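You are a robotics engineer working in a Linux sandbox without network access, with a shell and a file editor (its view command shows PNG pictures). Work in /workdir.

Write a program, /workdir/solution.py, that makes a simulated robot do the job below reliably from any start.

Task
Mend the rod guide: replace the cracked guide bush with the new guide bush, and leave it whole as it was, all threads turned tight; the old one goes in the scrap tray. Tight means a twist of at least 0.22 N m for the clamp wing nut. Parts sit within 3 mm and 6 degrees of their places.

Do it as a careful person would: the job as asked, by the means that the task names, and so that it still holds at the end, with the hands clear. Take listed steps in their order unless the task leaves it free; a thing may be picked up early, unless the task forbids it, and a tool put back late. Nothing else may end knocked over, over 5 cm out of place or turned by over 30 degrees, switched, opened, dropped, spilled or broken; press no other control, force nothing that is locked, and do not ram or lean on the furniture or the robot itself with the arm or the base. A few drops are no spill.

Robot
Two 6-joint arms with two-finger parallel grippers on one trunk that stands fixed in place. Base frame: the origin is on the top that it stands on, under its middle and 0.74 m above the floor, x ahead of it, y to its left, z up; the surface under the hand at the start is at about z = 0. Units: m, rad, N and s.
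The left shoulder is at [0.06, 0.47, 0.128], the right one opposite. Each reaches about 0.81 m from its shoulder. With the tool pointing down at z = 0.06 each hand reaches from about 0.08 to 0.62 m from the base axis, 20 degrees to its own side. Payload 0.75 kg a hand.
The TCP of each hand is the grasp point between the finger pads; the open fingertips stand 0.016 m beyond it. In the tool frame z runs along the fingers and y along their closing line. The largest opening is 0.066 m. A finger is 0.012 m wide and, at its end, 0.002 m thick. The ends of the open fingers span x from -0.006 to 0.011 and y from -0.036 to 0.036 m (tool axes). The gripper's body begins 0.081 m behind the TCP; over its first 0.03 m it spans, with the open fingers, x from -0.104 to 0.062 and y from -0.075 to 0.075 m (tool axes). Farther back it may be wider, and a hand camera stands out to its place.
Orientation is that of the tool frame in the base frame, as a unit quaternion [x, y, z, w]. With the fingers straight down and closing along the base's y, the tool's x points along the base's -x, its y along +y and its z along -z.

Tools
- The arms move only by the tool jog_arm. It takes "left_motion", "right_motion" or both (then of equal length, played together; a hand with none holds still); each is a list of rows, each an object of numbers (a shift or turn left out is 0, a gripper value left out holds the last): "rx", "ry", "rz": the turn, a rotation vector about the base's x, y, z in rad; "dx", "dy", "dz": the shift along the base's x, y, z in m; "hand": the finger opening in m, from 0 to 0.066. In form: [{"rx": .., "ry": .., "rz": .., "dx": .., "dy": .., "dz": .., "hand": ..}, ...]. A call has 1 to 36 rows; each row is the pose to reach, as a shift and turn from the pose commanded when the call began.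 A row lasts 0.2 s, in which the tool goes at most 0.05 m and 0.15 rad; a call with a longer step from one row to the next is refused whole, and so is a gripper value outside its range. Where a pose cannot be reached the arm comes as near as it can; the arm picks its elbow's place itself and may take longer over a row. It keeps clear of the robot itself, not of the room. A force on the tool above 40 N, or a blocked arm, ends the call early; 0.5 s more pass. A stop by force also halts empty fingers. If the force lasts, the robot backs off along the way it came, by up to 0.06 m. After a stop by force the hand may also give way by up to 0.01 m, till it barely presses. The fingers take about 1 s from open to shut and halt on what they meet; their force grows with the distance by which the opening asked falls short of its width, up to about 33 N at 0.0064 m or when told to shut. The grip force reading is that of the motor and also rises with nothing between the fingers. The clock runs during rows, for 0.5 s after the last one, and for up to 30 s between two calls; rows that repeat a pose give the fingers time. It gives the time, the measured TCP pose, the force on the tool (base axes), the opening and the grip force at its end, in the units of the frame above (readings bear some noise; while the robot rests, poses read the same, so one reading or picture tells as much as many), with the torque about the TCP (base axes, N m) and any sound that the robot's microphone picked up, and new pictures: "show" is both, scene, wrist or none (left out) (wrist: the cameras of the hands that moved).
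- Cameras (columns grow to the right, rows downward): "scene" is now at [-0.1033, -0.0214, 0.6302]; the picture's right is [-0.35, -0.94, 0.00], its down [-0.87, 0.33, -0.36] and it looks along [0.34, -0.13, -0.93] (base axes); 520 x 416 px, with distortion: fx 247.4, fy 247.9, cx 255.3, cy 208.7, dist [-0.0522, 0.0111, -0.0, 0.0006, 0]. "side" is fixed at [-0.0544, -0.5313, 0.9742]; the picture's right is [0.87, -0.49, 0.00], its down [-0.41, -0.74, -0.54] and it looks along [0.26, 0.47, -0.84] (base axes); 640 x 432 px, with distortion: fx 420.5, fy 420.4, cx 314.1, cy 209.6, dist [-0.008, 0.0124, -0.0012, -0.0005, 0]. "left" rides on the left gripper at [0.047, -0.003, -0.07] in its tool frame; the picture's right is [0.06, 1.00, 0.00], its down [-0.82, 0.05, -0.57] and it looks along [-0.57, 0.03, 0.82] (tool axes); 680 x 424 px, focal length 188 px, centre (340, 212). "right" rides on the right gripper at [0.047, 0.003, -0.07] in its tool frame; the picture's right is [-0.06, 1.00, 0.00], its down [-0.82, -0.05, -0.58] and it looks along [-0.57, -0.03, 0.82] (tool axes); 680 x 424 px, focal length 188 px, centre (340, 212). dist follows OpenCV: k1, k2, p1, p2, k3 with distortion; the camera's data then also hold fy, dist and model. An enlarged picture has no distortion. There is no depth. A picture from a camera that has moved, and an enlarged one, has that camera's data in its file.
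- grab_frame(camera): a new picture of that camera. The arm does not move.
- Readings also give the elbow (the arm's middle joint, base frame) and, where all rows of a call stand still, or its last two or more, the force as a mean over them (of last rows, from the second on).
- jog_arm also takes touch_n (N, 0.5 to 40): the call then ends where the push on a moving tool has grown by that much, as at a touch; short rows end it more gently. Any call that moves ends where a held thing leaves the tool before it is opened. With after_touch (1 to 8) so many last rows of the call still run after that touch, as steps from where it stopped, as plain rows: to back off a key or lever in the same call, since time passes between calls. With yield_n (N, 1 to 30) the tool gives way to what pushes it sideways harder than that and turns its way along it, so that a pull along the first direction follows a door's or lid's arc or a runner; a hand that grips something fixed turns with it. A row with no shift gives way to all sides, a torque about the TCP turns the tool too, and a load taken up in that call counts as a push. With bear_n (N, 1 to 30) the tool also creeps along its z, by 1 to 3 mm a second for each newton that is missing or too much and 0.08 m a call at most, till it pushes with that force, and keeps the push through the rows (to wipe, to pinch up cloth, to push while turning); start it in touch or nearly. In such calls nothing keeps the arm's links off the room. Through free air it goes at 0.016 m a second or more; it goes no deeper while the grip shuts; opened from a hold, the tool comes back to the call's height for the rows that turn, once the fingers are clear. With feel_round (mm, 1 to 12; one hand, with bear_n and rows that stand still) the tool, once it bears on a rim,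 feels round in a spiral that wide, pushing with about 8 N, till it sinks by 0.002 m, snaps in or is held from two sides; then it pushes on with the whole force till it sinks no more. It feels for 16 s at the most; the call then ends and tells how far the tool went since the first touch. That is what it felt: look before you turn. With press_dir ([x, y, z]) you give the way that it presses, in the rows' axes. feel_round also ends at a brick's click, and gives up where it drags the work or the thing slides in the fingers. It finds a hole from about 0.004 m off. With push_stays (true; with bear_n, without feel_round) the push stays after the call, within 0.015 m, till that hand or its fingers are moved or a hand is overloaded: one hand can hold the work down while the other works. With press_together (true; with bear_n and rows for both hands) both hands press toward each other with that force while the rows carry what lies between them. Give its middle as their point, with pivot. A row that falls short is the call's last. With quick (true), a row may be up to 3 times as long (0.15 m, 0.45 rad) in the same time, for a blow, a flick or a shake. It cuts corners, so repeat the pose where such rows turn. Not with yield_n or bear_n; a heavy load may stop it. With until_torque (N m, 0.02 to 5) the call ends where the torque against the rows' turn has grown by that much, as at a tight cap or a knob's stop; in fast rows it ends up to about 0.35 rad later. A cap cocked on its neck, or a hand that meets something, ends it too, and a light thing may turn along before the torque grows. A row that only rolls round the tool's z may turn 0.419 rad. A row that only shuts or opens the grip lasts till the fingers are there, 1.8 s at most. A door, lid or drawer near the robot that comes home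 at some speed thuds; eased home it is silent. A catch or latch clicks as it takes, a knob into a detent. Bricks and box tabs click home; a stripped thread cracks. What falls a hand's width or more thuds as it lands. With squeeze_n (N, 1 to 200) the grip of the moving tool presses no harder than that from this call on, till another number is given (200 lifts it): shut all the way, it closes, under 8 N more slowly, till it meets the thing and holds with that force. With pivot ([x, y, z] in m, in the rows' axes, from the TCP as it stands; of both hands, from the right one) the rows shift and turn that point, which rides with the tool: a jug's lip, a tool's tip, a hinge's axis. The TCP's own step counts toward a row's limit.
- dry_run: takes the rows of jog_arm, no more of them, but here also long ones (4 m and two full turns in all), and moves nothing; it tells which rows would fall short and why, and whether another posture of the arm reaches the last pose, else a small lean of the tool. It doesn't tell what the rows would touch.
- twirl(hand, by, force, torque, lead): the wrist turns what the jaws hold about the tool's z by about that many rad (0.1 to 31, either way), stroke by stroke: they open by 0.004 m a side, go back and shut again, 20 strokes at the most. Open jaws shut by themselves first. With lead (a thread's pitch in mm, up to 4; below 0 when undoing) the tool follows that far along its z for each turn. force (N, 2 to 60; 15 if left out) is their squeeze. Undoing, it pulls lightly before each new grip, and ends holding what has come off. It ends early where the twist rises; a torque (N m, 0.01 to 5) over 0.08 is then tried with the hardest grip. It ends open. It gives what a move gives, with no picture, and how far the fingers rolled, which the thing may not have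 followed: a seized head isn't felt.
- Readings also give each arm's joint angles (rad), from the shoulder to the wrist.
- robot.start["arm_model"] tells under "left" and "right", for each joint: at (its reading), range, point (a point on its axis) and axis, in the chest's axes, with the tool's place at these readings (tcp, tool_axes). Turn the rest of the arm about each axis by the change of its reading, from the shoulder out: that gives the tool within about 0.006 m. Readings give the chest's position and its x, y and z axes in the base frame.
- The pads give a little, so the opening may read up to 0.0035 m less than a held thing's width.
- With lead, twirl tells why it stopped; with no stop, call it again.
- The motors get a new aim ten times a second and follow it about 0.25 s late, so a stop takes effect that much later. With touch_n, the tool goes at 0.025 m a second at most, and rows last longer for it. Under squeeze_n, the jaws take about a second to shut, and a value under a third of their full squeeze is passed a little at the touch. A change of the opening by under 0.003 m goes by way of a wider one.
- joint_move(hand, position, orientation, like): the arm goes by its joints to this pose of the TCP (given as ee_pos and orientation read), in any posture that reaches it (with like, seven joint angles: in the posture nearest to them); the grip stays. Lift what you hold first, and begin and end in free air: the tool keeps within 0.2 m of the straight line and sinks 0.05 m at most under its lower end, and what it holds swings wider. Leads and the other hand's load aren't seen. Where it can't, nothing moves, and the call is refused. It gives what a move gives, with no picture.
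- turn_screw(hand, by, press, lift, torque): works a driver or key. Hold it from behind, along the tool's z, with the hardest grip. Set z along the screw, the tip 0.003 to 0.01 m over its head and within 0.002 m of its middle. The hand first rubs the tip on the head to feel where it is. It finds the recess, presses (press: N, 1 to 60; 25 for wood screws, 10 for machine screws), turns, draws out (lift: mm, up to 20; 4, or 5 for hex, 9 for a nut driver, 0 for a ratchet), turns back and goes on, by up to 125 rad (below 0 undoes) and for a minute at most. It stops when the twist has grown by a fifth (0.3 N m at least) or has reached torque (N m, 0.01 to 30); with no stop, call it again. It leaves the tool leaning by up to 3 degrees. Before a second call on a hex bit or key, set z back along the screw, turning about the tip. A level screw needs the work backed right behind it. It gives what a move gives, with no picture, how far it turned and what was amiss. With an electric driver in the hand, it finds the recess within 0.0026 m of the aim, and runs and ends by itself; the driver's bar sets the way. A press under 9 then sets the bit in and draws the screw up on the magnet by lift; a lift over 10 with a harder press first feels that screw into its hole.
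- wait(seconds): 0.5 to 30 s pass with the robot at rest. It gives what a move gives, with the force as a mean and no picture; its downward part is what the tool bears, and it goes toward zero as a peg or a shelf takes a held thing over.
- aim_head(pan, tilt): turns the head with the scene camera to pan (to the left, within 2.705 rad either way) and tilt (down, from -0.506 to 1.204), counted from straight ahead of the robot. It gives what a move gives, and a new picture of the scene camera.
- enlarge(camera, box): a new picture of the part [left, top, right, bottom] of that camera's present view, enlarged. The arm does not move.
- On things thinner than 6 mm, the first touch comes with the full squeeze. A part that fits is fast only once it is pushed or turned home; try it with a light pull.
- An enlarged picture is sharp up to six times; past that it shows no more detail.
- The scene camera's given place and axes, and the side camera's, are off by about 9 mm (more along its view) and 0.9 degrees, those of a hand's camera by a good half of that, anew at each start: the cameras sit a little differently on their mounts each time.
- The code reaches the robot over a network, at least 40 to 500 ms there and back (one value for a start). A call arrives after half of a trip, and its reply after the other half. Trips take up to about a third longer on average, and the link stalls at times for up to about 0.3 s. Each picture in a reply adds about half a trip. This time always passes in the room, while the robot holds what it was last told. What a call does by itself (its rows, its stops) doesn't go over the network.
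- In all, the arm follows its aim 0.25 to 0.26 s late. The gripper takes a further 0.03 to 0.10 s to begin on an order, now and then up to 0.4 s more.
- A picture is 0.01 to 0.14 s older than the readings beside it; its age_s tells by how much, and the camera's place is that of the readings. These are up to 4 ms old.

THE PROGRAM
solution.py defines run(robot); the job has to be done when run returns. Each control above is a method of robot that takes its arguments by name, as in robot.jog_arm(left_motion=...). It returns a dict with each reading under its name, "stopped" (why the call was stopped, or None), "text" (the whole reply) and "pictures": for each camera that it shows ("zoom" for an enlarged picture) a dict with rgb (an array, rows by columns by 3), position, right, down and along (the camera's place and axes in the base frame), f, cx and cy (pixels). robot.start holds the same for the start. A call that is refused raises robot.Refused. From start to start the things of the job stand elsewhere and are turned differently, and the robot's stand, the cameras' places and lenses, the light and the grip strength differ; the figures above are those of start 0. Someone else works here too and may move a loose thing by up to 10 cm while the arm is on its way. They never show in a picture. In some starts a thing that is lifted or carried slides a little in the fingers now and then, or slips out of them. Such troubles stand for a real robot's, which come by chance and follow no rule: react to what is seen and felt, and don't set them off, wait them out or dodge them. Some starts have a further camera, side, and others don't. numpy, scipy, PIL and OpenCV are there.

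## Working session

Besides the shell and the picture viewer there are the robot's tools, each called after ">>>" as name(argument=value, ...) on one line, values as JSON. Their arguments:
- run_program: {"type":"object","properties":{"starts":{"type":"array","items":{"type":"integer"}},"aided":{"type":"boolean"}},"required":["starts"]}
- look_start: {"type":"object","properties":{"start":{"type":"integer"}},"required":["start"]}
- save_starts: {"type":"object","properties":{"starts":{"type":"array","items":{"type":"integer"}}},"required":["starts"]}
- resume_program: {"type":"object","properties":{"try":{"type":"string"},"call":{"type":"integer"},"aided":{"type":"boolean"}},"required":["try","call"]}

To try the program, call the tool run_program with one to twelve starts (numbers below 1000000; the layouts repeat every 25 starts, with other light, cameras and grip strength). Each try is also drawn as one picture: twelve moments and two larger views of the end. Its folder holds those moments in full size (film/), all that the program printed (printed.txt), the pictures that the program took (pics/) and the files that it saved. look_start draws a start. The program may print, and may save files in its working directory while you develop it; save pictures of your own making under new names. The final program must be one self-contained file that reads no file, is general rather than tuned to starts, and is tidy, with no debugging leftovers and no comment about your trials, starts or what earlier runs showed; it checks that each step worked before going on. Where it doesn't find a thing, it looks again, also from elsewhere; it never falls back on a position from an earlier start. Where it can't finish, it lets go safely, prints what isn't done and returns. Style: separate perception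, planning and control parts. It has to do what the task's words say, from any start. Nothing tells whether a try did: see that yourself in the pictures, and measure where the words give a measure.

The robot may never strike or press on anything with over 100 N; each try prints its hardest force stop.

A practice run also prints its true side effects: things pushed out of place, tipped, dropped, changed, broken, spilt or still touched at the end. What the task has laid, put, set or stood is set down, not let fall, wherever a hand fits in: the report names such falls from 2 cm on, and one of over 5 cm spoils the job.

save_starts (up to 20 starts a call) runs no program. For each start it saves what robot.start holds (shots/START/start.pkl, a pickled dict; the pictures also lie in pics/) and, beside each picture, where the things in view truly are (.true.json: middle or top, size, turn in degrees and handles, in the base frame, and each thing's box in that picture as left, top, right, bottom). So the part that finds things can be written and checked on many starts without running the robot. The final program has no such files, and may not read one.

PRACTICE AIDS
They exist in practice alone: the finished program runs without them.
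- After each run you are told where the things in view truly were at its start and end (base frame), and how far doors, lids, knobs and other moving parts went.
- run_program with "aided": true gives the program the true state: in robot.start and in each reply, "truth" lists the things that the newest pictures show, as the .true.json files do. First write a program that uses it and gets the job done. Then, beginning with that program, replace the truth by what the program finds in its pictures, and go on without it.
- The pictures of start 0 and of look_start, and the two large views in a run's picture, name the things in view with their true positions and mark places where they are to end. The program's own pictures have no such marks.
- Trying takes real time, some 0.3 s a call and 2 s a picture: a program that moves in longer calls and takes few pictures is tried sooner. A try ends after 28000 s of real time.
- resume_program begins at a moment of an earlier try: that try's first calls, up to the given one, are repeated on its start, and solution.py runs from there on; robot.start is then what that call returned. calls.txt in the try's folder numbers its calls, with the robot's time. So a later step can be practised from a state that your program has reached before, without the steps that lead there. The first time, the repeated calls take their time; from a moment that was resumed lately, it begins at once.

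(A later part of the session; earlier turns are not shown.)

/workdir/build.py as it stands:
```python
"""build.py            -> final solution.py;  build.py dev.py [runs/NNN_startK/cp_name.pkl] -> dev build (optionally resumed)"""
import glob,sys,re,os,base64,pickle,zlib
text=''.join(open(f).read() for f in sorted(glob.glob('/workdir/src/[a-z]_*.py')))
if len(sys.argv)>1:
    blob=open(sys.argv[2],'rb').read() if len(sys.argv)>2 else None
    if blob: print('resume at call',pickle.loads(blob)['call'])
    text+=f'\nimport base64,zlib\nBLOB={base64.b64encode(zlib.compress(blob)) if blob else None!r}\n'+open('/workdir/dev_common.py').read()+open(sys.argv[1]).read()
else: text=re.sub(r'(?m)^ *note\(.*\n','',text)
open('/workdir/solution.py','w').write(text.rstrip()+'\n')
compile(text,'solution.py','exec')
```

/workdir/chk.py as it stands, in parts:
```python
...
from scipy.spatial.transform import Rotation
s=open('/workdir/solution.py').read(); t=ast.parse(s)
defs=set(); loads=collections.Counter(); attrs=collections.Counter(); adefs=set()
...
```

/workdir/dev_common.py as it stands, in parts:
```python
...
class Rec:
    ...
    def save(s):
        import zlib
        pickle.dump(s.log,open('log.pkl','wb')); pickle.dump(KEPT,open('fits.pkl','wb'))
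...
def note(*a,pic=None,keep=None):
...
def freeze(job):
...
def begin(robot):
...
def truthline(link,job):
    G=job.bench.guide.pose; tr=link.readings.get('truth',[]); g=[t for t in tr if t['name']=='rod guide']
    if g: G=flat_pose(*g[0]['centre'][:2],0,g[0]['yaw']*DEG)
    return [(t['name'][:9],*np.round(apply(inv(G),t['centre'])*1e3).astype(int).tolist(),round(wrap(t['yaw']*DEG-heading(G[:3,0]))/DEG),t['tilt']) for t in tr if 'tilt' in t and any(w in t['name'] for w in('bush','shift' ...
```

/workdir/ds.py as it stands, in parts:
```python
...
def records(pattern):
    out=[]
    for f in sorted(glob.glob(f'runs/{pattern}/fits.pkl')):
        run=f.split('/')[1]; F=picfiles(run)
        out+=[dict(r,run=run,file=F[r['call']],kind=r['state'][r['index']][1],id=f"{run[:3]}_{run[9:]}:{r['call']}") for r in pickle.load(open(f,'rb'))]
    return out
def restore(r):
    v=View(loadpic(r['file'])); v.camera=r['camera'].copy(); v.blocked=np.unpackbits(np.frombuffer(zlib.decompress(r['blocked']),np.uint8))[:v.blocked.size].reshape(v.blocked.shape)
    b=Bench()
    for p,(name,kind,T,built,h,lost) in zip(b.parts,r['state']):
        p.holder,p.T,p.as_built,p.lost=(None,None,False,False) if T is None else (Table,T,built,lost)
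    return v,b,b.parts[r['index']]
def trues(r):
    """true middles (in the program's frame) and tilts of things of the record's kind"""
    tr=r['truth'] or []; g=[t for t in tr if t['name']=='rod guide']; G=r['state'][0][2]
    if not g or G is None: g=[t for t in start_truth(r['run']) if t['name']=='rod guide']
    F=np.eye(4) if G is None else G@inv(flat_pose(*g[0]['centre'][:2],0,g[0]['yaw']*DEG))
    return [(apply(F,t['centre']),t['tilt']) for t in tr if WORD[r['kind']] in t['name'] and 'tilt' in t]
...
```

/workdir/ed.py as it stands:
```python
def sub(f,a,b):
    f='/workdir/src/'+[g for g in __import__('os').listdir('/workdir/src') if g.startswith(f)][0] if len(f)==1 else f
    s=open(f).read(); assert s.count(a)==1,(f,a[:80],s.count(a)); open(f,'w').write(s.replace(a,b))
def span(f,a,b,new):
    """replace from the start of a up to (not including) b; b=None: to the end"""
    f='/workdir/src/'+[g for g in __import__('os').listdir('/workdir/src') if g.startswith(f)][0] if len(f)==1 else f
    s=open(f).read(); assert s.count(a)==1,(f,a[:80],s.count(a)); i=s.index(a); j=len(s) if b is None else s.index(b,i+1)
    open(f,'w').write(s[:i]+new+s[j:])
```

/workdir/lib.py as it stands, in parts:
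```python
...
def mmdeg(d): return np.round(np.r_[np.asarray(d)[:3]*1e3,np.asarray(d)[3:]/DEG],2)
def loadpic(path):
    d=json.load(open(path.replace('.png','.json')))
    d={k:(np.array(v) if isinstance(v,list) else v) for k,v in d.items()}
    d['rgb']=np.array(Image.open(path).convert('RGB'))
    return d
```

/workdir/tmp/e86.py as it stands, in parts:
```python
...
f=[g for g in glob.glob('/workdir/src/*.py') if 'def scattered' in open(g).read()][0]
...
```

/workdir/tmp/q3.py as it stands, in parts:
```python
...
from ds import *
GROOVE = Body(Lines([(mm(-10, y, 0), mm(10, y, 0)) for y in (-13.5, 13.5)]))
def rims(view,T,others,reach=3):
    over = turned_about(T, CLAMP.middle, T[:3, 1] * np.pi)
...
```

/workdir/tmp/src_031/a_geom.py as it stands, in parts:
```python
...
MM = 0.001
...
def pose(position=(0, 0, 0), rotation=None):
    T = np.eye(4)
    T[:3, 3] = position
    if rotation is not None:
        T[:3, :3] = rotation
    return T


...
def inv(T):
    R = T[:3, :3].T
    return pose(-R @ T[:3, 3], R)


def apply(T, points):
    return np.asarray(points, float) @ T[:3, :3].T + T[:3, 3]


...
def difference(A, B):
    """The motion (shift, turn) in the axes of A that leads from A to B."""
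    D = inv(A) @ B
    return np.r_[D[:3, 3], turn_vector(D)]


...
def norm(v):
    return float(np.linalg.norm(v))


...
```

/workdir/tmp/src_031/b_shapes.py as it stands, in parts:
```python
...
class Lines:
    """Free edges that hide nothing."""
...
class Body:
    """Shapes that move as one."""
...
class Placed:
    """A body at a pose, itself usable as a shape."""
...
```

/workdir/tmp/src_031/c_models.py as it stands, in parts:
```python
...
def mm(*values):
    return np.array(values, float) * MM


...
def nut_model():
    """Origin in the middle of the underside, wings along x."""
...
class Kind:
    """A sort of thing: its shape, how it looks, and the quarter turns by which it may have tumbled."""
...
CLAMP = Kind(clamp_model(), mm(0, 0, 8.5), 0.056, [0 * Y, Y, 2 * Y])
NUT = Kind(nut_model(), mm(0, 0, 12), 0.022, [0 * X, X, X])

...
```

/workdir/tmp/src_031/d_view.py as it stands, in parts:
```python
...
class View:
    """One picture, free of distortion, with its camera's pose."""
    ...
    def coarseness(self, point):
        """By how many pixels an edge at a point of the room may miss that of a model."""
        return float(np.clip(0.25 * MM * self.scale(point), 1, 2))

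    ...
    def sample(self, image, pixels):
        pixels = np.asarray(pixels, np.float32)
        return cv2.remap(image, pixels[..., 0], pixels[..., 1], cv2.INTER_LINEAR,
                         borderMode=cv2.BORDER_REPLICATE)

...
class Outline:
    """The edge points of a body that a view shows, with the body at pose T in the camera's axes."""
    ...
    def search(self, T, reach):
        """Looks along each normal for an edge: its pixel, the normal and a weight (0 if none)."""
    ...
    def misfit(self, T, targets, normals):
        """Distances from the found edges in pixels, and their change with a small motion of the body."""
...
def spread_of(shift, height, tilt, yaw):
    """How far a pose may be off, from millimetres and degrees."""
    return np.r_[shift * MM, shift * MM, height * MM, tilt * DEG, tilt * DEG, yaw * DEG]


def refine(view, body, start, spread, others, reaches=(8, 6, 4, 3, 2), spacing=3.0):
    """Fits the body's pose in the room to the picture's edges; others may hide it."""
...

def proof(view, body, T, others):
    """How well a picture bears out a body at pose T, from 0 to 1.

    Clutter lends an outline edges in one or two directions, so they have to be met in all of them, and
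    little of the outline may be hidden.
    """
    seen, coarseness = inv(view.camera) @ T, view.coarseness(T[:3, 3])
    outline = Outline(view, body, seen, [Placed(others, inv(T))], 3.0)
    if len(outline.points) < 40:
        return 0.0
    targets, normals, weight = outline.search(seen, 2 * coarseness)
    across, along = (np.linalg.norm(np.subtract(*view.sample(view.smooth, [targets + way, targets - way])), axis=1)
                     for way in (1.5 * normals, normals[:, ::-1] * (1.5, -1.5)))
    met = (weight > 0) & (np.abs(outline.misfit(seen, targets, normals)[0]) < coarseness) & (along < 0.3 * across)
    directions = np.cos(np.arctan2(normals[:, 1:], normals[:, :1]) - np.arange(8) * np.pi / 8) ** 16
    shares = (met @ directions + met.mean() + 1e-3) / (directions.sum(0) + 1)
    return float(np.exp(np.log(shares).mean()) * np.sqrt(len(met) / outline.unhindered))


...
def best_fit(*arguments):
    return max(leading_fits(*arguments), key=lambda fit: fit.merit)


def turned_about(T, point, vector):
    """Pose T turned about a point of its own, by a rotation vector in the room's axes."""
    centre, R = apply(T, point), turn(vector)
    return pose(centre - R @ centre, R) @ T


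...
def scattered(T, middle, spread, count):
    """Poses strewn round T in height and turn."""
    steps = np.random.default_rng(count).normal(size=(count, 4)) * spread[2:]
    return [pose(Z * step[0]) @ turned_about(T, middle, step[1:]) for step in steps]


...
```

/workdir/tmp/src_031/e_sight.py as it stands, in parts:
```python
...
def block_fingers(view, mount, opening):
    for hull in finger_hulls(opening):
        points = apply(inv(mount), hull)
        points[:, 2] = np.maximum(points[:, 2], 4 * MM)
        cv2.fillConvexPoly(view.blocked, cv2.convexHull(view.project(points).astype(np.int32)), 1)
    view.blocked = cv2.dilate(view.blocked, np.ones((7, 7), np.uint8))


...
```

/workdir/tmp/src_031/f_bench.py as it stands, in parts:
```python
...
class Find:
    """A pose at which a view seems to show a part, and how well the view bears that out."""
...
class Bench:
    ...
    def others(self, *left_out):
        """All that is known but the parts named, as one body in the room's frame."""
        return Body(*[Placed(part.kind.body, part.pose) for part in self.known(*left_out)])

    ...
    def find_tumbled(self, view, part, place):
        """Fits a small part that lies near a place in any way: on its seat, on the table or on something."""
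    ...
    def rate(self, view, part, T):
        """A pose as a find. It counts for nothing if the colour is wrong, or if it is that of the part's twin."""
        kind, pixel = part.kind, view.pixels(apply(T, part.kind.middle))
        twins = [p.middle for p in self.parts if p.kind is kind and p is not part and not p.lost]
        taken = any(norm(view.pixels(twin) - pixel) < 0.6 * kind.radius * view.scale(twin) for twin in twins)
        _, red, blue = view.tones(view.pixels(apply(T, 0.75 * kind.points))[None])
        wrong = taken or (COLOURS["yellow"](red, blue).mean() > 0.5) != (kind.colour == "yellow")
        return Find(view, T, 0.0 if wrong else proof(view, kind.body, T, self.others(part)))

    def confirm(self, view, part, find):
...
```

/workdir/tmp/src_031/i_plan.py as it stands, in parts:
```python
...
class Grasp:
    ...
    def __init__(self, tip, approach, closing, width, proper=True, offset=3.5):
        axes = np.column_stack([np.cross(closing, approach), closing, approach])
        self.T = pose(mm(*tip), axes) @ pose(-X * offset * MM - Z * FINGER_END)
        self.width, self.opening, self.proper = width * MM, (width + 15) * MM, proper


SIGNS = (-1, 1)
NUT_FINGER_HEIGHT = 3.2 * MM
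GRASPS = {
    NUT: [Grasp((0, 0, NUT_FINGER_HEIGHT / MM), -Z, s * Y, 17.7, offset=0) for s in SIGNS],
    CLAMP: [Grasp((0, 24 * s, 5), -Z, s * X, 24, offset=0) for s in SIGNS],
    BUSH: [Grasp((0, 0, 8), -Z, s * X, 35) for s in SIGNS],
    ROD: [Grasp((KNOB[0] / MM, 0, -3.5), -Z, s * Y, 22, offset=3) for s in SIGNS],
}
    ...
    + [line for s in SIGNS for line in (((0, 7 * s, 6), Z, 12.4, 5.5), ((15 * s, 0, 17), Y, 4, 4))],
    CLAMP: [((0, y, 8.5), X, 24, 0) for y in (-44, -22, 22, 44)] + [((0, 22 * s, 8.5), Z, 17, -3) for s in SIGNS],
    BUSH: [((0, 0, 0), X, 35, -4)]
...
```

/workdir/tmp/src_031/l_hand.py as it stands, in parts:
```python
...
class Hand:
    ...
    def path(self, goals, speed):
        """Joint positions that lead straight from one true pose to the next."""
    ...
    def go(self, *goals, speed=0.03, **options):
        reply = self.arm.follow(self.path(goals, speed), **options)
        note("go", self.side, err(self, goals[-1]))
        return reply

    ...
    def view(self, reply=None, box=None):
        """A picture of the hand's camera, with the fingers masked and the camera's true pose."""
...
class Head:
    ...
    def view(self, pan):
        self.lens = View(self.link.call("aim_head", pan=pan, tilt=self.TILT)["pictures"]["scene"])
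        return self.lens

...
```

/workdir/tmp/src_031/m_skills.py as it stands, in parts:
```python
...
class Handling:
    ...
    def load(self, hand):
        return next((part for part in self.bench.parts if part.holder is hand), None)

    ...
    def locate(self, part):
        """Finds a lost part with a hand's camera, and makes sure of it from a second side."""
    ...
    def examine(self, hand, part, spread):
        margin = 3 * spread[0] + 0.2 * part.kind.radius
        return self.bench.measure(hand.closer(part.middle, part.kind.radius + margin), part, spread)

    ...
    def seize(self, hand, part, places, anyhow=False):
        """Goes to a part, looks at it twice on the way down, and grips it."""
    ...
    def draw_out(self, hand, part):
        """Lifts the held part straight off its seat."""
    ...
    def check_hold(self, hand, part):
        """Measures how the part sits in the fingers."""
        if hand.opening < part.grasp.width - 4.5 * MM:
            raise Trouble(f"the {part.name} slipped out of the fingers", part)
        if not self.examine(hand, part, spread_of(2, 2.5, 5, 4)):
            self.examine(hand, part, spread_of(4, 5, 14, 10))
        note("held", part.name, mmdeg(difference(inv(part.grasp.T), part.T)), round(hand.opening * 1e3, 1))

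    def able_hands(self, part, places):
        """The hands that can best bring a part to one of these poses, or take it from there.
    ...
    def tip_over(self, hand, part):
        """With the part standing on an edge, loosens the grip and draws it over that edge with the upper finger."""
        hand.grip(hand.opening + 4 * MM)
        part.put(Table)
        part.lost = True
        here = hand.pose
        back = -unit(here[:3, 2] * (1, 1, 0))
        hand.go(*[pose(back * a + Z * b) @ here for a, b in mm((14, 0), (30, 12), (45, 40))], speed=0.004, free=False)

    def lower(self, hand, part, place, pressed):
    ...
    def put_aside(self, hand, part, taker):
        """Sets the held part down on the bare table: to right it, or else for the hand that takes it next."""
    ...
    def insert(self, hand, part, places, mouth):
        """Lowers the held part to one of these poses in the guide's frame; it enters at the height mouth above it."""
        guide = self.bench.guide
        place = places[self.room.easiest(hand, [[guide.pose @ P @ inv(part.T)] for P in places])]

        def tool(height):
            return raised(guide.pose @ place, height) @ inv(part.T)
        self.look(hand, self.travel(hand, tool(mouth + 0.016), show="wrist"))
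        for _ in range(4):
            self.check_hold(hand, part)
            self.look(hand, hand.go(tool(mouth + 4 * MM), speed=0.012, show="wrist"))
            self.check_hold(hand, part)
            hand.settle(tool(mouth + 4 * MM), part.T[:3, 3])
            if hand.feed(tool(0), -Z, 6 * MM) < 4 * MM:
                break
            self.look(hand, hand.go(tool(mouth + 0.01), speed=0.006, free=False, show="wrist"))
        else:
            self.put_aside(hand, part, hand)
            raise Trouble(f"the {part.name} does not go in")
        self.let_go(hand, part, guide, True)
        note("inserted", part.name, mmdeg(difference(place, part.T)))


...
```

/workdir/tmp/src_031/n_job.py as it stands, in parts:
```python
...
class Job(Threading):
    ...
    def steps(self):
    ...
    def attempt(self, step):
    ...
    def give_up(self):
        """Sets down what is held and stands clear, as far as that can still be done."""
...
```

```bash
cd /workdir && cat > tmp/e89.py <<'EOF'
import sys; sys.path.insert(0,'/workdir')
from ed import *
sub('c','''NUT = Kind(nut_model()''','''GROOVE = Body(Lines([(mm(-10, y, 0), mm(10, y, 0)) for y in (-13.5, 13.5)]))
NUT = Kind(nut_model()''')
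sub('d','''def proof(view, body, T, others):''','''def running_straight(view, pixels, normals):
    """At which of these points the picture changes along the normal, and hardly at all across it."""
    along, across = (np.linalg.norm(np.subtract(*view.sample(view.smooth, [pixels + way, pixels - way])), axis=1)
                     for way in (1.5 * normals, normals[:, ::-1] * (1.5, -1.5)))
    return across < 0.3 * along


def plainness(view, lines, T, others):
    """How plainly a picture shows a few lines at about pose T, from 0 to 1; None if they are hidden."""
    seen = inv(view.camera) @ T
    outline = Outline(view, lines, seen, [Placed(others, inv(T))], 2.0)
    if len(outline.points) < 8:
        return None
    targets, normals, weight = outline.search(seen, 3 * view.coarseness(T[:3, 3]))
    return float((weight * running_straight(view, targets, normals)).mean())


def proof(view, body, T, others):''')
span('d','''    across, along = (np.linalg.norm(np.subtract(*view.sample(view.smooth, [targets''','''    directions = np.cos(''','''    near = np.abs(outline.misfit(seen, targets, normals)[0]) < coarseness
    met = (weight > 0) & near & running_straight(view, targets, normals)
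''')
sub('f','''        return Find(view, T, 0.0 if wrong else proof(view, kind.body, T, self.others(part)))
''','''        rating = 0.0 if wrong else proof(view, kind.body, T, self.others(part))
        return Find(view, T, rating / 2 if part is self.clamp and self.wrong_side_up(view, T) else rating)

    def wrong_side_up(self, view, T):
        """Whether the clamp's groove belies this pose. Little else tells it upright from lying on its back."""
        if abs(T[2, 2]) < 0.8:
            return False
        on_back = T if T[2, 2] < 0 else turned_about(T, CLAMP.middle, T[:3, 1] * np.pi)
        shown = plainness(view, GROOVE, on_back, self.others(self.clamp))
        return shown is not None and (shown > 0.4) != (T[2, 2] < 0)
''')
sub('i','''        self.width, self.opening, self.proper = width * MM, (width + 15) * MM, proper
''','''        self.width, self.opening, self.proper = width * MM, (width + 15) * MM, proper

    def squared(self, held):
        """A part's pose in the tool, rolled about the tool's x until the faces that are gripped lie on the pads."""
        closing = held[:3, :3] @ self.T[:3, 1]
        return turned_about(held, self.T[:3, 3] + self.T[:3, 2] * 6 * MM, -X * np.arcsin(closing[2]))
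''')
sub('i','[((0, y, 8.5), X, 24, 0) for y in (-44, -22, 22, 44)]','[((0, y, 8.5), X, 24, 2.5) for y in (-44, -22, 22, 44)]')
sub('m','''            self.examine(hand, part, spread_of(4, 5, 14, 10))
''','''            self.examine(hand, part, spread_of(4, 5, 14, 10))
        if part.kind is CLAMP and part.grasp.proper:
            part.T = part.grasp.squared(part.T)
''')
sub('m','''does not go in")''','''does not go in", part)''')
sub('m','''        hand.go(*[pose(back * a + Z * b) @ here for a, b in mm((14, 0), (30, 12), (45, 40))], speed=0.004, free=False)
''','''        stops = [pose(back * along + Z * up) @ here for along, up in mm((15, -3), (30, 12), (45, 40))]
        hand.go(*stops, speed=0.004, free=False)
''')
EOF
python3 tmp/e89.py && python3 build.py && python3 chk.py; cat lib.py | head -20
cat > tmp/q4.py <<'EOF'
import sys; sys.path.insert(0,'/workdir')
from ds import *
d='runs/031_start24/pics/'
J=pickle.load(open('runs/032_start24/cp_7.pkl','rb')); mount=J['right'][2]
g=GRASPS[CLAMP][0]; N=inv(g.T); T=N
print('pivot',(g.T[:3,3]+g.T[:3,2]*6*MM)*1e3)
for n in (321,323,325,342,344,358,360,373,375,0,408,410,412,420,422,428,430,439,441,0,474,476,478,489,491,503,505):
    if n==0: T=N; print(); continue
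    V=View(loadpic(d+f'{n}_zoom.png')); V.camera=mount; block_fingers(V,mount,0.0232)
    spread=spread_of(2,2.5,5,4)
    fit=refine(V,CLAMP.body,T,spread,Body()); w=None
    if fit.share<.8:
        wide=best_fit(V,CLAMP.body,CLAMP.middle,[T]+scattered(T,CLAMP.middle,1.5*spread,80),3*spread[0],spread,Body()); w=round(wide.share,2)
        if wide.share>fit.share+.04: fit=wide
    T=g.squared(fit.T)
    print(n,round(fit.share,2),w,mmdeg(difference(N,fit.T)),' sq',mmdeg(difference(N,T)))
EOF
python3 tmp/q4.py
```

```text
unknown names []
unknown attrs ['Refused']
unused []
long lines []
2345 lines
import glob, pickle, json
exec(''.join(open(f).read() for f in sorted(glob.glob('/workdir/src/[a-y]_*.py'))))
from PIL import Image
def note(*a,**k): pass
def mmdeg(d): return np.round(np.r_[np.asarray(d)[:3]*1e3,np.asarray(d)[3:]/DEG],2)
def loadpic(path):
    d=json.load(open(path.replace('.png','.json')))
    d={k:(np.array(v) if isinstance(v,list) else v) for k,v in d.items()}
    d['rgb']=np.array(Image.open(path).convert('RGB'))
    return d
pivot [  0. -24.  15.]
321 0.82 None [ 0.08  2.52 -2.25 -0.03 -0.09  0.04]  sq [ 0.06  2.52 -2.25 -0.03 -0.    0.04]
323 0.74 0.0 [ 0.34  1.89 -1.71 -0.47 -0.19 -0.45]  sq [ 0.29  1.89 -1.71 -0.47  0.   -0.45]
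325 0.76 0.0 [ 0.36  2.78 -2.75 -0.06 -1.05 -0.1 ]  sq [ 0.09  2.78 -2.75 -0.06  0.   -0.1 ]
342 0.82 None [-0.24  3.15 -3.11  0.41  1.84 -0.15]  sq [ 0.23  3.15 -3.12  0.41 -0.   -0.14]
344 0.82 None [-0.14  3.22 -3.19  0.51  1.48 -0.12]  sq [ 0.24  3.22 -3.19  0.51 -0.   -0.11]
358 0.82 None [-0.07  3.22 -3.22  0.5   1.3  -0.16]  sq [ 0.27  3.22 -3.22  0.5  -0.   -0.15]
360 0.82 None [-0.07  3.18 -3.16  0.45  1.19 -0.15]  sq [ 0.24  3.18 -3.16  0.45 -0.   -0.14]
373 0.82 None [-0.12  3.22 -3.12  0.53  1.54 -0.15]  sq [ 0.27  3.22 -3.12  0.53 -0.   -0.14]
375 0.81 None [-0.17  3.18 -3.08  0.47  1.65 -0.13]  sq [ 0.26  3.18 -3.08  0.48 -0.   -0.13]

408 0.81 None [ 0.36  0.82 -2.9   0.19 -1.19 -0.1 ]  sq [ 0.05  0.82 -2.9   0.19 -0.   -0.1 ]
410 0.76 0.0 [ 0.45 -0.28 -3.57 -2.38 -0.75 -0.53]  sq [ 0.24 -0.28 -3.57 -2.38  0.01 -0.51]
412 0.63 0.0 [ 0.91  0.03 -4.07 -2.54 -4.02  0.1 ]  sq [-0.22  0.03 -4.11 -2.53 -0.    0.19]
420 0.76 0.0 [-0.19  0.84 -5.03 -1.87  0.85 -0.13]  sq [ 0.05  0.84 -5.03 -1.87  0.   -0.15]
422 0.6 0.0 [ 0.37  0.26 -4.29 -2.39 -1.95  0.05]  sq [-0.18  0.26 -4.29 -2.39 -0.    0.1 ]
428 0.66 0.0 [ 0.27 -0.07 -4.02 -2.55 -1.74  0.07]  sq [-0.22 -0.07 -4.02 -2.54 -0.    0.11]
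430 0.7 0.0 [-0.43 -0.27 -3.87 -2.57  0.89 -0.01]  sq [-0.18 -0.27 -3.87 -2.57  0.   -0.03]
439 0.68 0.0 [-0.56 -0.29 -3.92 -2.68  1.38 -0.02]  sq [-0.17 -0.29 -3.93 -2.68  0.   -0.06]
441 0.69 0.0 [-0.51 -0.31 -3.87 -2.68  1.18 -0.01]  sq [-0.18 -0.31 -3.87 -2.68  0.   -0.03]

474 0.77 0.0 [ 0.25  1.44 -3.36 -0.19 -0.96  0.1 ]  sq [ 0.    1.44 -3.36 -0.19 -0.    0.1 ]
476 0.76 0.0 [ 0.31  1.07 -3.08 -0.55 -0.53 -0.38]  sq [ 0.17  1.07 -3.09 -0.55  0.   -0.38]
478 0.62 0.0 [ 0.71  1.62 -3.79 -0.5  -3.39  0.16]  sq [-0.19  1.62 -3.81 -0.49 -0.    0.18]
489 0.81 None [-0.65  2.18 -4.24 -0.05  3.51 -0.36]  sq [ 0.27  2.18 -4.26 -0.03  0.   -0.36]
491 0.81 None [-0.69  2.28 -4.35  0.04  3.61 -0.26]  sq [ 0.26  2.28 -4.38  0.04 -0.   -0.26]
503 0.84 None [-0.15  2.31 -4.44  0.04  1.69 -0.24]  sq [ 0.3   2.31 -4.44  0.04 -0.   -0.24]
505 0.81 None [-0.1   2.38 -4.54  0.13  1.55 -0.2 ]  sq [ 0.31  2.38 -4.55  0.14 -0.   -0.2 ]
```

```bash
cd /workdir && nproc && cat > tmp/q5.py <<'EOF'
import sys,os; os.environ['OMP_NUM_THREADS']='1'; os.environ['OPENBLAS_NUM_THREADS']='1'; sys.path.insert(0,'/workdir')
from ds import *
from multiprocessing import Pool
R=[r for p in('023_*','027_*','030_*','032_*') for r in records(p) if r['kind']=='CLAMP' and r['what'] in('search','confirm')]
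def one(i):
    r=R[i]; tr=trues(r)
    if not tr: return None
    c,tilt=tr[0]
    if norm((c-apply(r['T'],CLAMP.middle))[:2])>.03: return None
    v,b,part=restore(r); f=b.find_tumbled(v,part,apply(r['T'],CLAMP.middle))
    t=lambda T: round(np.degrees(np.arccos(np.clip(T[2,2],-1,1))))
    return r['id'],r['what'],os.path.basename(r['file']),'true',round(tilt),'old',t(r['T']),round(r['share'],2),'new',t(f.T),round(f.rating,2),'off',round(1e3*norm((c-apply(f.T,CLAMP.middle))[:2]),1)
print(len(R))
with Pool(4) as p:
    for x in p.imap(one,range(len(R))):
        if x: print(*x)
EOF
timeout 500 python3 tmp/q5.py
```

```text
2
72
023_100:928 search 996_zoom.png true 165 old 166 0.8 new 167 0.8 off 1.9
023_100:930 confirm 998_zoom.png true 165 old 164 0.74 new 164 0.82 off 0.2
023_100:958 search 1026_zoom.png true 180 old 179 0.82 new 179 0.82 off 1.0
023_100:960 confirm 1029_zoom.png true 180 old 179 0.77 new 179 0.71 off 1.8
023_100:986 search 1055_zoom.png true 180 old 179 0.84 new 179 0.83 off 1.0
023_100:988 confirm 1057_zoom.png true 180 old 178 0.78 new 179 0.72 off 2.3
023_100:1014 search 1084_zoom.png true 180 old 179 0.85 new 179 0.85 off 0.7
023_100:1016 confirm 1086_zoom.png true 180 old 179 0.81 new 179 0.77 off 0.9
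023_100:1074 search 1145_zoom.png true 180 old 179 0.84 new 179 0.84 off 0.3
023_100:1076 confirm 1147_zoom.png true 180 old 179 0.81 new 179 0.79 off 0.6
023_100:1103 search 1174_zoom.png true 180 old 179 0.84 new 179 0.84 off 1.2
023_100:1105 confirm 1176_zoom.png true 180 old 179 0.77 new 179 0.72 off 1.4
023_100:1133 search 1205_zoom.png true 180 old 179 0.83 new 179 0.83 off 1.0
023_100:1135 confirm 1207_zoom.png true 180 old 179 0.8 new 179 0.78 off 1.5
023_100:1166 search 1238_zoom.png true 180 old 179 0.83 new 179 0.83 off 0.6
023_100:1168 confirm 1240_zoom.png true 180 old 179 0.82 new 179 0.8 off 0.8
023_100:1197 search 1270_zoom.png true 180 old 179 0.84 new 179 0.84 off 0.8
023_100:1199 confirm 1272_zoom.png true 180 old 179 0.81 new 179 0.78 off 1.2
023_100:1227 search 1300_zoom.png true 180 old 179 0.82 new 179 0.82 off 0.6
023_100:1229 confirm 1302_zoom.png true 180 old 179 0.78 new 179 0.75 off 1.7
023_100:1256 search 1329_zoom.png true 180 old 179 0.83 new 179 0.83 off 0.3
023_100:1258 confirm 1331_zoom.png true 180 old 179 0.77 new 179 0.72 off 1.2
023_100:1285 search 1359_zoom.png true 180 old 179 0.85 new 179 0.85 off 0.9
023_100:1287 confirm 1361_zoom.png true 180 old 179 0.79 new 179 0.73 off 2.3
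023_100:1343 search 1418_zoom.png true 180 old 179 0.81 new 179 0.81 off 0.4
023_100:1345 confirm 1420_zoom.png true 180 old 179 0.79 new 179 0.77 off 0.8
023_100:1405 search 1481_zoom.png true 90 old 89 0.57 new 89 0.55 off 1.7
023_100:1406 search 1482_zoom.png true 90 old 84 0.61 new 79 0.6 off 0.7
023_100:1408 confirm 1484_zoom.png true 90 old 90 0.65 new 90 0.7 off 1.7
023_100:1437 search 1513_zoom.png true 0 old 3 0.9 new 3 0.9 off 2.3
023_100:1439 confirm 1515_zoom.png true 0 old 2 0.85 new 2 0.8 off 1.7
023_103:686 search 750_zoom.png true 180 old 178 0.73 new 178 0.71 off 1.5
023_103:688 confirm 752_zoom.png true 180 old 179 0.74 new 179 0.81 off 0.3
023_103:715 search 780_zoom.png true 180 old 179 0.79 new 179 0.79 off 1.9
023_103:717 confirm 782_zoom.png true 180 old 179 0.77 new 179 0.76 off 1.3
023_103:744 search 809_zoom.png true 180 old 179 0.8 new 179 0.81 off 0.8
023_103:746 confirm 811_zoom.png true 180 old 179 0.79 new 179 0.77 off 0.4
023_103:772 search 838_zoom.png true 180 old 179 0.82 new 179 0.82 off 1.3
023_103:774 confirm 840_zoom.png true 180 old 179 0.78 new 179 0.75 off 0.5
023_103:802 search 869_zoom.png true 180 old 179 0.79 new 179 0.8 off 1.6
023_103:804 confirm 871_zoom.png true 180 old 179 0.78 new 179 0.76 off 0.3
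023_103:831 search 898_zoom.png true 90 old 85 0.67 new 85 0.66 off 1.3
023_103:833 confirm 900_zoom.png true 90 old 90 0.7 new 90 0.65 off 1.0
023_103:862 search 930_zoom.png true 0 old 6 0.84 new 6 0.84 off 1.7
023_103:864 confirm 932_zoom.png true 0 old 2 0.81 new 2 0.77 off 0.2
027_182:151 search 186_zoom.png true 165 old 166 0.79 new 166 0.79 off 0.4
027_182:153 confirm 188_zoom.png true 165 old 165 0.73 new 165 0.69 off 0.2
027_182:184 search 222_zoom.png true 90 old 86 0.6 new 86 0.61 off 1.0
027_182:186 confirm 225_zoom.png true 90 old 89 0.6 new 80 0.48 off 0.5
027_182:217 search 258_zoom.png true 0 old 5 0.86 new 5 0.86 off 2.1
027_182:219 confirm 260_zoom.png true 0 old 2 0.79 new 2 0.72 off 0.4
027_183:155 search 191_zoom.png true 90 old 90 0.48 new 90 0.51 off 1.1
027_183:157 search 193_zoom.png true 90 old 90 0.54 new 90 0.54 off 0.7
027_183:161 confirm 198_zoom.png true 90 old 92 0.55 new 92 0.62 off 1.8
027_183:188 search 227_zoom.png true 0 old 2 0.83 new 2 0.83 off 1.0
027_183:190 confirm 230_zoom.png true 0 old 3 0.84 new 3 0.86 off 1.8
030_48:248 search 292_zoom.png true 0 old 6 0.85 new 6 0.85 off 1.8
030_48:250 confirm 294_zoom.png true 0 old 2 0.69 new 2 0.75 off 1.2
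```

```bash
cd /workdir && cat dev_common.py | head -120
```

```text
import pickle, time
np.set_printoptions(linewidth=200, suppress=True)
class Rec:
    def __init__(s, robot):
        s._r=robot; s.start=robot.start; s.Refused=robot.Refused; s.log=[('start',{},robot.start)]; REC[0]=s
    def __getattr__(s, name):
        f=getattr(s._r,name)
        def call(**k):
            r=f(**k); s.log.append((name,k,{**r,'pictures':{c:{a:(b if a!='rgb' else None) for a,b in p.items()} for c,p in r.get('pictures',{}).items()}})); return r
        return call
    def save(s):
        import zlib
        pickle.dump(s.log,open('log.pkl','wb')); pickle.dump(KEPT,open('fits.pkl','wb'))
def mmdeg(d): return np.round(np.r_[np.asarray(d)[:3]*1e3,np.asarray(d)[3:]/DEG],2)
def truth(r,name): return [t for t in r['truth'] if t['name']==name]
LOGF=open('log.txt','w')
def say(*a): print(*a,file=LOGF,flush=True)
def err(h,goal):
    T=h.pose; return mmdeg(np.r_[apply(T,Z*FINGER_END)-apply(goal,Z*FINGER_END),turn_vector(T@inv(goal))])
def ft(h): return h.arm.reading('contact_force'),h.arm.reading('torque'),h.opening,h.arm.reading('gripper_force')
PICS=True; COUNT=[0]
KEPT=[]
def keep_record(n,a,pic,keep):
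    b,part,extra=keep; v=pic[0]; KN={id(globals()[k]):k for k in('BASE','TRAY','ROD','BUSH','OLD_BUSH','CLAMP','NUT')}
    state=[(p.name,KN[id(p.kind)],p.pose if p.holder and (p.holder is not b.guide or b.guide.holder) else None,p.as_built,type(p.holder).__name__,p.lost) for p in b.parts]
    KEPT.append(dict(call=n,what=a[0],camera=v.camera.copy(),blocked=zlib.compress(np.packbits(v.blocked>0).tobytes()),state=state,index=b.parts.index(part),extra=extra,
        T=pic[2].T,share=pic[2].share,count=pic[2].count,truth=REC[0].log[-1][2].get('truth')))
def note(*a,pic=None,keep=None):
    n=len(REC[0].log)-1+BASECALL[0]
    say(n,*[str(x).replace('array','') if not isinstance(x,np.ndarray) else '['+' '.join(f'{v:g}' for v in np.round(x,2))+']' for x in a])
    if keep: keep_record(n,a,pic,keep)
    if pic and PICS:
        v,b,fit,o=pic; COUNT[0]+=1; T=inv(v.camera)@fit.T
        im=v.rgb.copy(); ol=Outline(v,b,T,[Placed(o,inv(fit.T))],3.0)
        if len(ol.points):
            for x,y in np.round(ol.at(T)[0]).astype(int): im[max(y,0):y+1,max(x,0):x+1]=(0,255,0)
        cv2.imwrite(f'f{n:03d}_{COUNT[0]}.jpg',im[...,::-1],[1,92])
REC=[None]; BASECALL=[0]
def freeze(job):
    import copy
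    names={id(Table):'table',id(job.bench.guide):'guide',id(job.left):'left',id(job.right):'right',id(None):None}
    d={'parts':[{**{k:v for k,v in vars(p).items() if k not in('kind','grasp')},'holder':names[id(p.holder)]} for p in job.bench.parts]}
    for h in (job.left,job.right):
        d[h.side]=({k:v for k,v in vars(h.arm).items() if k not in('link','chain')},{k:v for k,v in vars(h.bearings).items() if k!='chain'},h.mount)
    d['room']={k:(v.astype(np.float16) if v.dtype!=bool else v) for k,v in vars(job.room).items() if k!='bench'}
    d['call']=len(REC[0].log)-1+BASECALL[0]; d['start']={k:v for k,v in START[0].items() if k not in('pictures','truth')}
    return copy.deepcopy(d)
def thaw(d,job):
    b=job.bench; H={'table':Table,'guide':b.guide,'left':job.left,'right':job.right,None:None}
    for p,v in zip(b.parts,d['parts']): vars(p).update(v); p.holder=H[v['holder']]
    for h in (job.left,job.right):
        a,be,h.mount=d[h.side]; vars(h.arm).update(a); vars(h.bearings).update(be)
    vars(job.room).update({k:(v.astype(float) if v.dtype!=bool else v) for k,v in d['room'].items()}); BASECALL[0]=d['call']
START=[None]
def begin(robot):
    robot=Rec(robot); d=pickle.loads(zlib.decompress(base64.b64decode(BLOB))) if BLOB else None
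    now=robot.start
    if d:
        pics={s:robot._r.grab_frame(camera=s)['pictures'][s] for s in('left','right')}
        robot.start={**d['start'],**{k:v for k,v in now.items() if k not in('truth','arm_model')},'pictures':pics}
    START[0]=d['start'] if d else now
    link=Link(robot); job=Job(link)
    if d: thaw(d,job); BASECALL[0]+=2
    return robot,link,job,d['next'] if d else 0
def truthline(link,job):
    G=job.bench.guide.pose; tr=link.readings.get('truth',[]); g=[t for t in tr if t['name']=='rod guide']
    if g: G=flat_pose(*g[0]['centre'][:2],0,g[0]['yaw']*DEG)
    return [(t['name'][:9],*np.round(apply(inv(G),t['centre'])*1e3).astype(int).tolist(),round(wrap(t['yaw']*DEG-heading(G[:3,0]))/DEG),t['tilt']) for t in tr if 'tilt' in t and any(w in t['name'] for w in('bush','shift','nut'))]
```

```bash
cd /workdir && cat > dev2.py <<'EOF'
def flip_it(job):
    clamp=job.bench.clamp
    for _ in range(5):
        if clamp.lost: job.locate(clamp)
        note('FLIPSTATE',round(clamp.pose[2,2],2))
        if clamp.pose[2,2]<-0.8: return
        clamp.T=turned_about(clamp.T,CLAMP.middle,clamp.T[:3,1]*np.pi); hand=job.right
        job.seize(hand,clamp,()); job.draw_out(hand,clamp); job.put_aside(hand,clamp,hand)
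def run(robot):
    robot,link,job,first=begin(robot); S=job.steps()
    plan=S[:4]+[('flip',lambda:flip_it(job)),S[3],('flip',lambda:flip_it(job)),S[8]]
    try:
        for i,(name,f) in list(enumerate(plan))[first:]:
            note('=====',i,name,link.readings['time_s']); job.attempt(f)
            note('truth',truthline(link,job))
            pickle.dump({**freeze(job),'next':i+1},open(f'cp_{i}.pkl','wb'))
        print('done')
    except Trouble as t: print('gave up:',i,t); note('GAVE UP',t); job.give_up()
    finally: robot.save()
EOF
python3 build.py dev2.py
```

```text
(no output)
```

>>> run_program(starts=[24,209,100,3], aided=true)

```text
start 24: the program ran to its end; ended at 1624 s after 633 calls; force stops 0; side effects: none; picture: runs/033_start24/film.png
truly, at the start (base frame, m): rod guide middle [0.242, -0.035, 0.038], turned -54.0 degrees; new guide bush middle [0.066, 0.142, 0.027], turned 167.0 degrees; shift rod middle [0.251, -0.048, 0.042], turned -54.0 degrees; bush clamp middle [0.218, -0.002, 0.051], turned -54.0 degrees; clamp wing nut middle [0.184, -0.027, 0.071], turned -54.0 degrees; clamp wing nut middle [0.252, 0.023, 0.071], turned -54.0 degrees; cracked guide bush middle [0.218, -0.002, 0.042], turned -54.0 degrees; scrap tray top [0.097, -0.281, 0.004], turned -61.0 degrees; folded work t-shirt middle [0.387, -0.594, 0.029], turned -89.0 degrees; folded work t-shirt middle [0.404, -0.589, 0.009], turned -91.0 degrees; rod guide leaflet middle [0.506, -0.12, 0.133], turned -80.0 degrees; first cream parts board middle [0.166, 0.236, 0.013], turned -92.0 degrees; scrap tray middle [0.097, -0.281, 0.015], turned -61.0 degrees
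truly, at the end (base frame, m): rod guide middle [0.242, -0.034, 0.038], turned -54.0 degrees; new guide bush middle [0.066, 0.142, 0.027], turned 167.0 degrees; shift rod middle [0.251, -0.048, 0.042], turned -54.0 degrees; bush clamp middle [0.218, -0.003, 0.051], turned -53.0 degrees; clamp wing nut middle [0.129, -0.085, 0.012], turned 91.0 degrees; clamp wing nut middle [0.166, -0.141, 0.012], turned -89.0 degrees; cracked guide bush middle [0.218, -0.002, 0.042], turned -53.0 degrees; scrap tray top [0.097, -0.281, 0.004], turned -61.0 degrees; first cream parts board middle [0.166, 0.236, 0.013], turned -92.0 degrees; scrap tray middle [0.097, -0.281, 0.015], turned -61.0 degrees; rod guide leaflet middle [0.51, -0.121, 0.133], turned -79.0 degrees; blue work t-shirt middle [0.404, 0.557, 0.048], its own corners (two of the hem, then the upper outer ends) [[0.42, 0.581, 0.071], [0.314, 0.531, 0.005], [0.39, 0.574, 0.005], [0.468, 0.439, 0.005]], the middle of its top edge [0.419, 0.511, 0.01], 13% lying open; wash basket middle [0.398, 0.55, 0.02], turned -90.0 degrees
done

start 209: the program ran to its end; ended at 1193 s after 527 calls; force stops 0; side effects: none; picture: runs/033_start209/film.png
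truly, at the start (base frame, m): rod guide middle [0.197, -0.01, 0.038], turned -134.0 degrees; new guide bush middle [0.227, 0.206, 0.027], turned 28.0 degrees; shift rod middle [0.185, -0.022, 0.042], turned -134.0 degrees; bush clamp middle [0.225, 0.019, 0.051], turned -134.0 degrees; clamp wing nut middle [0.195, 0.048, 0.071], turned -134.0 degrees; clamp wing nut middle [0.255, -0.01, 0.071], turned -134.0 degrees; cracked guide bush middle [0.225, 0.019, 0.042], turned -134.0 degrees; scrap tray top [0.086, -0.23, 0.004], turned -93.0 degrees; rod guide leaflet middle [0.467, 0.096, 0.133], turned -94.0 degrees; first cream parts board middle [0.191, 0.274, 0.013], turned -87.0 degrees; scrap tray middle [0.086, -0.23, 0.015], turned -93.0 degrees; folded work t-shirt middle [0.387, -0.544, 0.029], turned -89.0 degrees; folded work t-shirt middle [0.404, -0.539, 0.009], turned -91.0 degrees
truly, at the end (base frame, m): rod guide middle [0.197, -0.01, 0.038], turned -134.0 degrees; new guide bush middle [0.227, 0.206, 0.027], turned 28.0 degrees; shift rod middle [0.185, -0.022, 0.042], turned -134.0 degrees; bush clamp middle [0.225, 0.019, 0.051], turned 46.0 degrees; clamp wing nut middle [0.272, -0.106, 0.012], turned 60.0 degrees; clamp wing nut middle [0.222, -0.159, 0.012], turned -120.0 degrees; cracked guide bush middle [0.225, 0.019, 0.042], turned -134.0 degrees; scrap tray top [0.086, -0.23, 0.004], turned -93.0 degrees; first cream parts board middle [0.191, 0.274, 0.013], turned -87.0 degrees; rod guide leaflet middle [0.468, 0.1, 0.133], turned -94.0 degrees; scrap tray middle [0.086, -0.23, 0.015], turned -93.0 degrees; blue work t-shirt middle [0.404, 0.607, 0.048], its own corners (two of the hem, then the upper outer ends) [[0.42, 0.631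, 0.071], [0.314, 0.581, 0.005], [0.39, 0.624, 0.005], [0.468, 0.49, 0.005]], the middle of its top edge [0.419, 0.562, 0.01], 13% lying open; wash basket middle [0.398, 0.6, 0.02], turned -90.0 degrees
done

start 100: the program ran to its end; ended at 1444 s after 587 calls; force stops 0; side effects: none; picture: runs/033_start100/film.png
truly, at the start (base frame, m): rod guide middle [0.198, -0.034, 0.038], turned -55.0 degrees; new guide bush middle [0.216, 0.152, 0.027], turned 9.0 degrees; shift rod middle [0.208, -0.048, 0.042], turned -55.0 degrees; bush clamp middle [0.176, -0.001, 0.051], turned -55.0 degrees; clamp wing nut middle [0.141, -0.026, 0.071], turned -55.0 degrees; clamp wing nut middle [0.21, 0.023, 0.071], turned -55.0 degrees; cracked guide bush middle [0.176, -0.001, 0.042], turned -55.0 degrees; scrap tray top [0.11, -0.29, 0.004], turned -127.0 degrees; blue work t-shirt middle [0.404, 0.557, 0.048], its own corners (two of the hem, then the upper outer ends) [[0.42, 0.581, 0.071], [0.314, 0.531, 0.005], [0.39, 0.574, 0.005], [0.468, 0.439, 0.005]], the middle of its top edge [0.419, 0.511, 0.01], 13% lying open; wash basket middle [0.398, 0.55, 0.02], turned -90.0 degrees; folded work t-shirt middle [0.387, -0.594, 0.029], turned -89.0 degrees; folded work t-shirt middle [0.404, -0.589, 0.009], turned -91.0 degrees; rod guide leaflet middle [0.492, -0.126, 0.133], turned -77.0 degrees; scrap tray middle [0.11, -0.29, 0.015], turned -127.0 degrees; first cream parts board middle [0.131, 0.247, 0.013], turned -91.0 degrees
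truly, at the end (base frame, m): rod guide middle [0.198, -0.034, 0.038], turned -55.0 degrees; new guide bush middle [0.216, 0.152, 0.027], turned 9.0 degrees; shift rod middle [0.208, -0.048, 0.042], turned -55.0 degrees; bush clamp middle [0.175, -0.001, 0.051], turned 125.0 degrees; clamp wing nut middle [0.105, -0.116, 0.012], turned 90.0 degrees; clamp wing nut middle [0.142, -0.173, 0.012], turned -90.0 degrees; cracked guide bush middle [0.176, -0.001, 0.042], turned -55.0 degrees; scrap tray top [0.11, -0.29, 0.004], turned -127.0 degrees; first cream parts board middle [0.131, 0.247, 0.013], turned -91.0 degrees; rod guide leaflet middle [0.494, -0.127, 0.133], turned -76.0 degrees; scrap tray middle [0.11, -0.29, 0.015], turned -127.0 degrees; blue work t-shirt middle [0.404, 0.557, 0.048], its own corners (two of the hem, then the upper outer ends) [[0.42, 0.581, 0.071], [0.314, 0.531, 0.005], [0.39, 0.574, 0.005], [0.468, 0.439, 0.005]], the middle of its top edge [0.419, 0.511, 0.01], 13% lying open; wash basket middle [0.398, 0.55, 0.02], turned -90.0 degrees
done

start 3: the program ran to its end; ended at 1277 s after 567 calls; force stops 0; side effects: none; picture: runs/033_start3/film.png
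truly, at the start (base frame, m): rod guide middle [0.235, -0.029, 0.038], turned -104.0 degrees; new guide bush middle [0.224, 0.143, 0.027], turned 4.0 degrees; shift rod middle [0.231, -0.045, 0.042], turned -104.0 degrees; bush clamp middle [0.244, 0.01, 0.051], turned -104.0 degrees; clamp wing nut middle [0.204, 0.02, 0.071], turned -104.0 degrees; clamp wing nut middle [0.285, 0.0, 0.071], turned -104.0 degrees; cracked guide bush middle [0.244, 0.01, 0.042], turned -104.0 degrees; scrap tray top [0.06, -0.289, 0.004], turned -108.0 degrees; folded work t-shirt middle [0.387, -0.594, 0.029], turned -89.0 degrees; folded work t-shirt middle [0.404, -0.589, 0.009], turned -91.0 degrees; rod guide leaflet middle [0.502, -0.104, 0.133], turned -93.0 degrees; first cream parts board middle [0.226, 0.238, 0.013], turned -81.0 degrees; scrap tray middle [0.06, -0.289, 0.015], turned -108.0 degrees
truly, at the end (base frame, m): rod guide middle [0.235, -0.029, 0.038], turned -104.0 degrees; new guide bush middle [0.224, 0.143, 0.027], turned 4.0 degrees; shift rod middle [0.231, -0.045, 0.042], turned -104.0 degrees; bush clamp middle [0.245, 0.01, 0.051], turned 76.0 degrees; clamp wing nut middle [0.337, -0.136, 0.012], turned 61.0 degrees; clamp wing nut middle [0.353, -0.071, 0.012], turned 60.0 degrees; cracked guide bush middle [0.244, 0.01, 0.042], turned -104.0 degrees; scrap tray top [0.06, -0.289, 0.004], turned -108.0 degrees; first cream parts board middle [0.226, 0.238, 0.013], turned -81.0 degrees; rod guide leaflet middle [0.502, -0.104, 0.133], turned -93.0 degrees; blue work t-shirt middle [0.404, 0.557, 0.048], its own corners (two of the hem, then the upper outer ends) [[0.42, 0.581, 0.071], [0.314, 0.531, 0.005], [0.39, 0.574, 0.005], [0.468, 0.439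, 0.005]], the middle of its top edge [0.419, 0.511, 0.01], 13% lying open; wash basket middle [0.398, 0.55, 0.02], turned -90.0 degrees; scrap tray middle [0.06, -0.289, 0.015], turned -108.0 degrees
done
```

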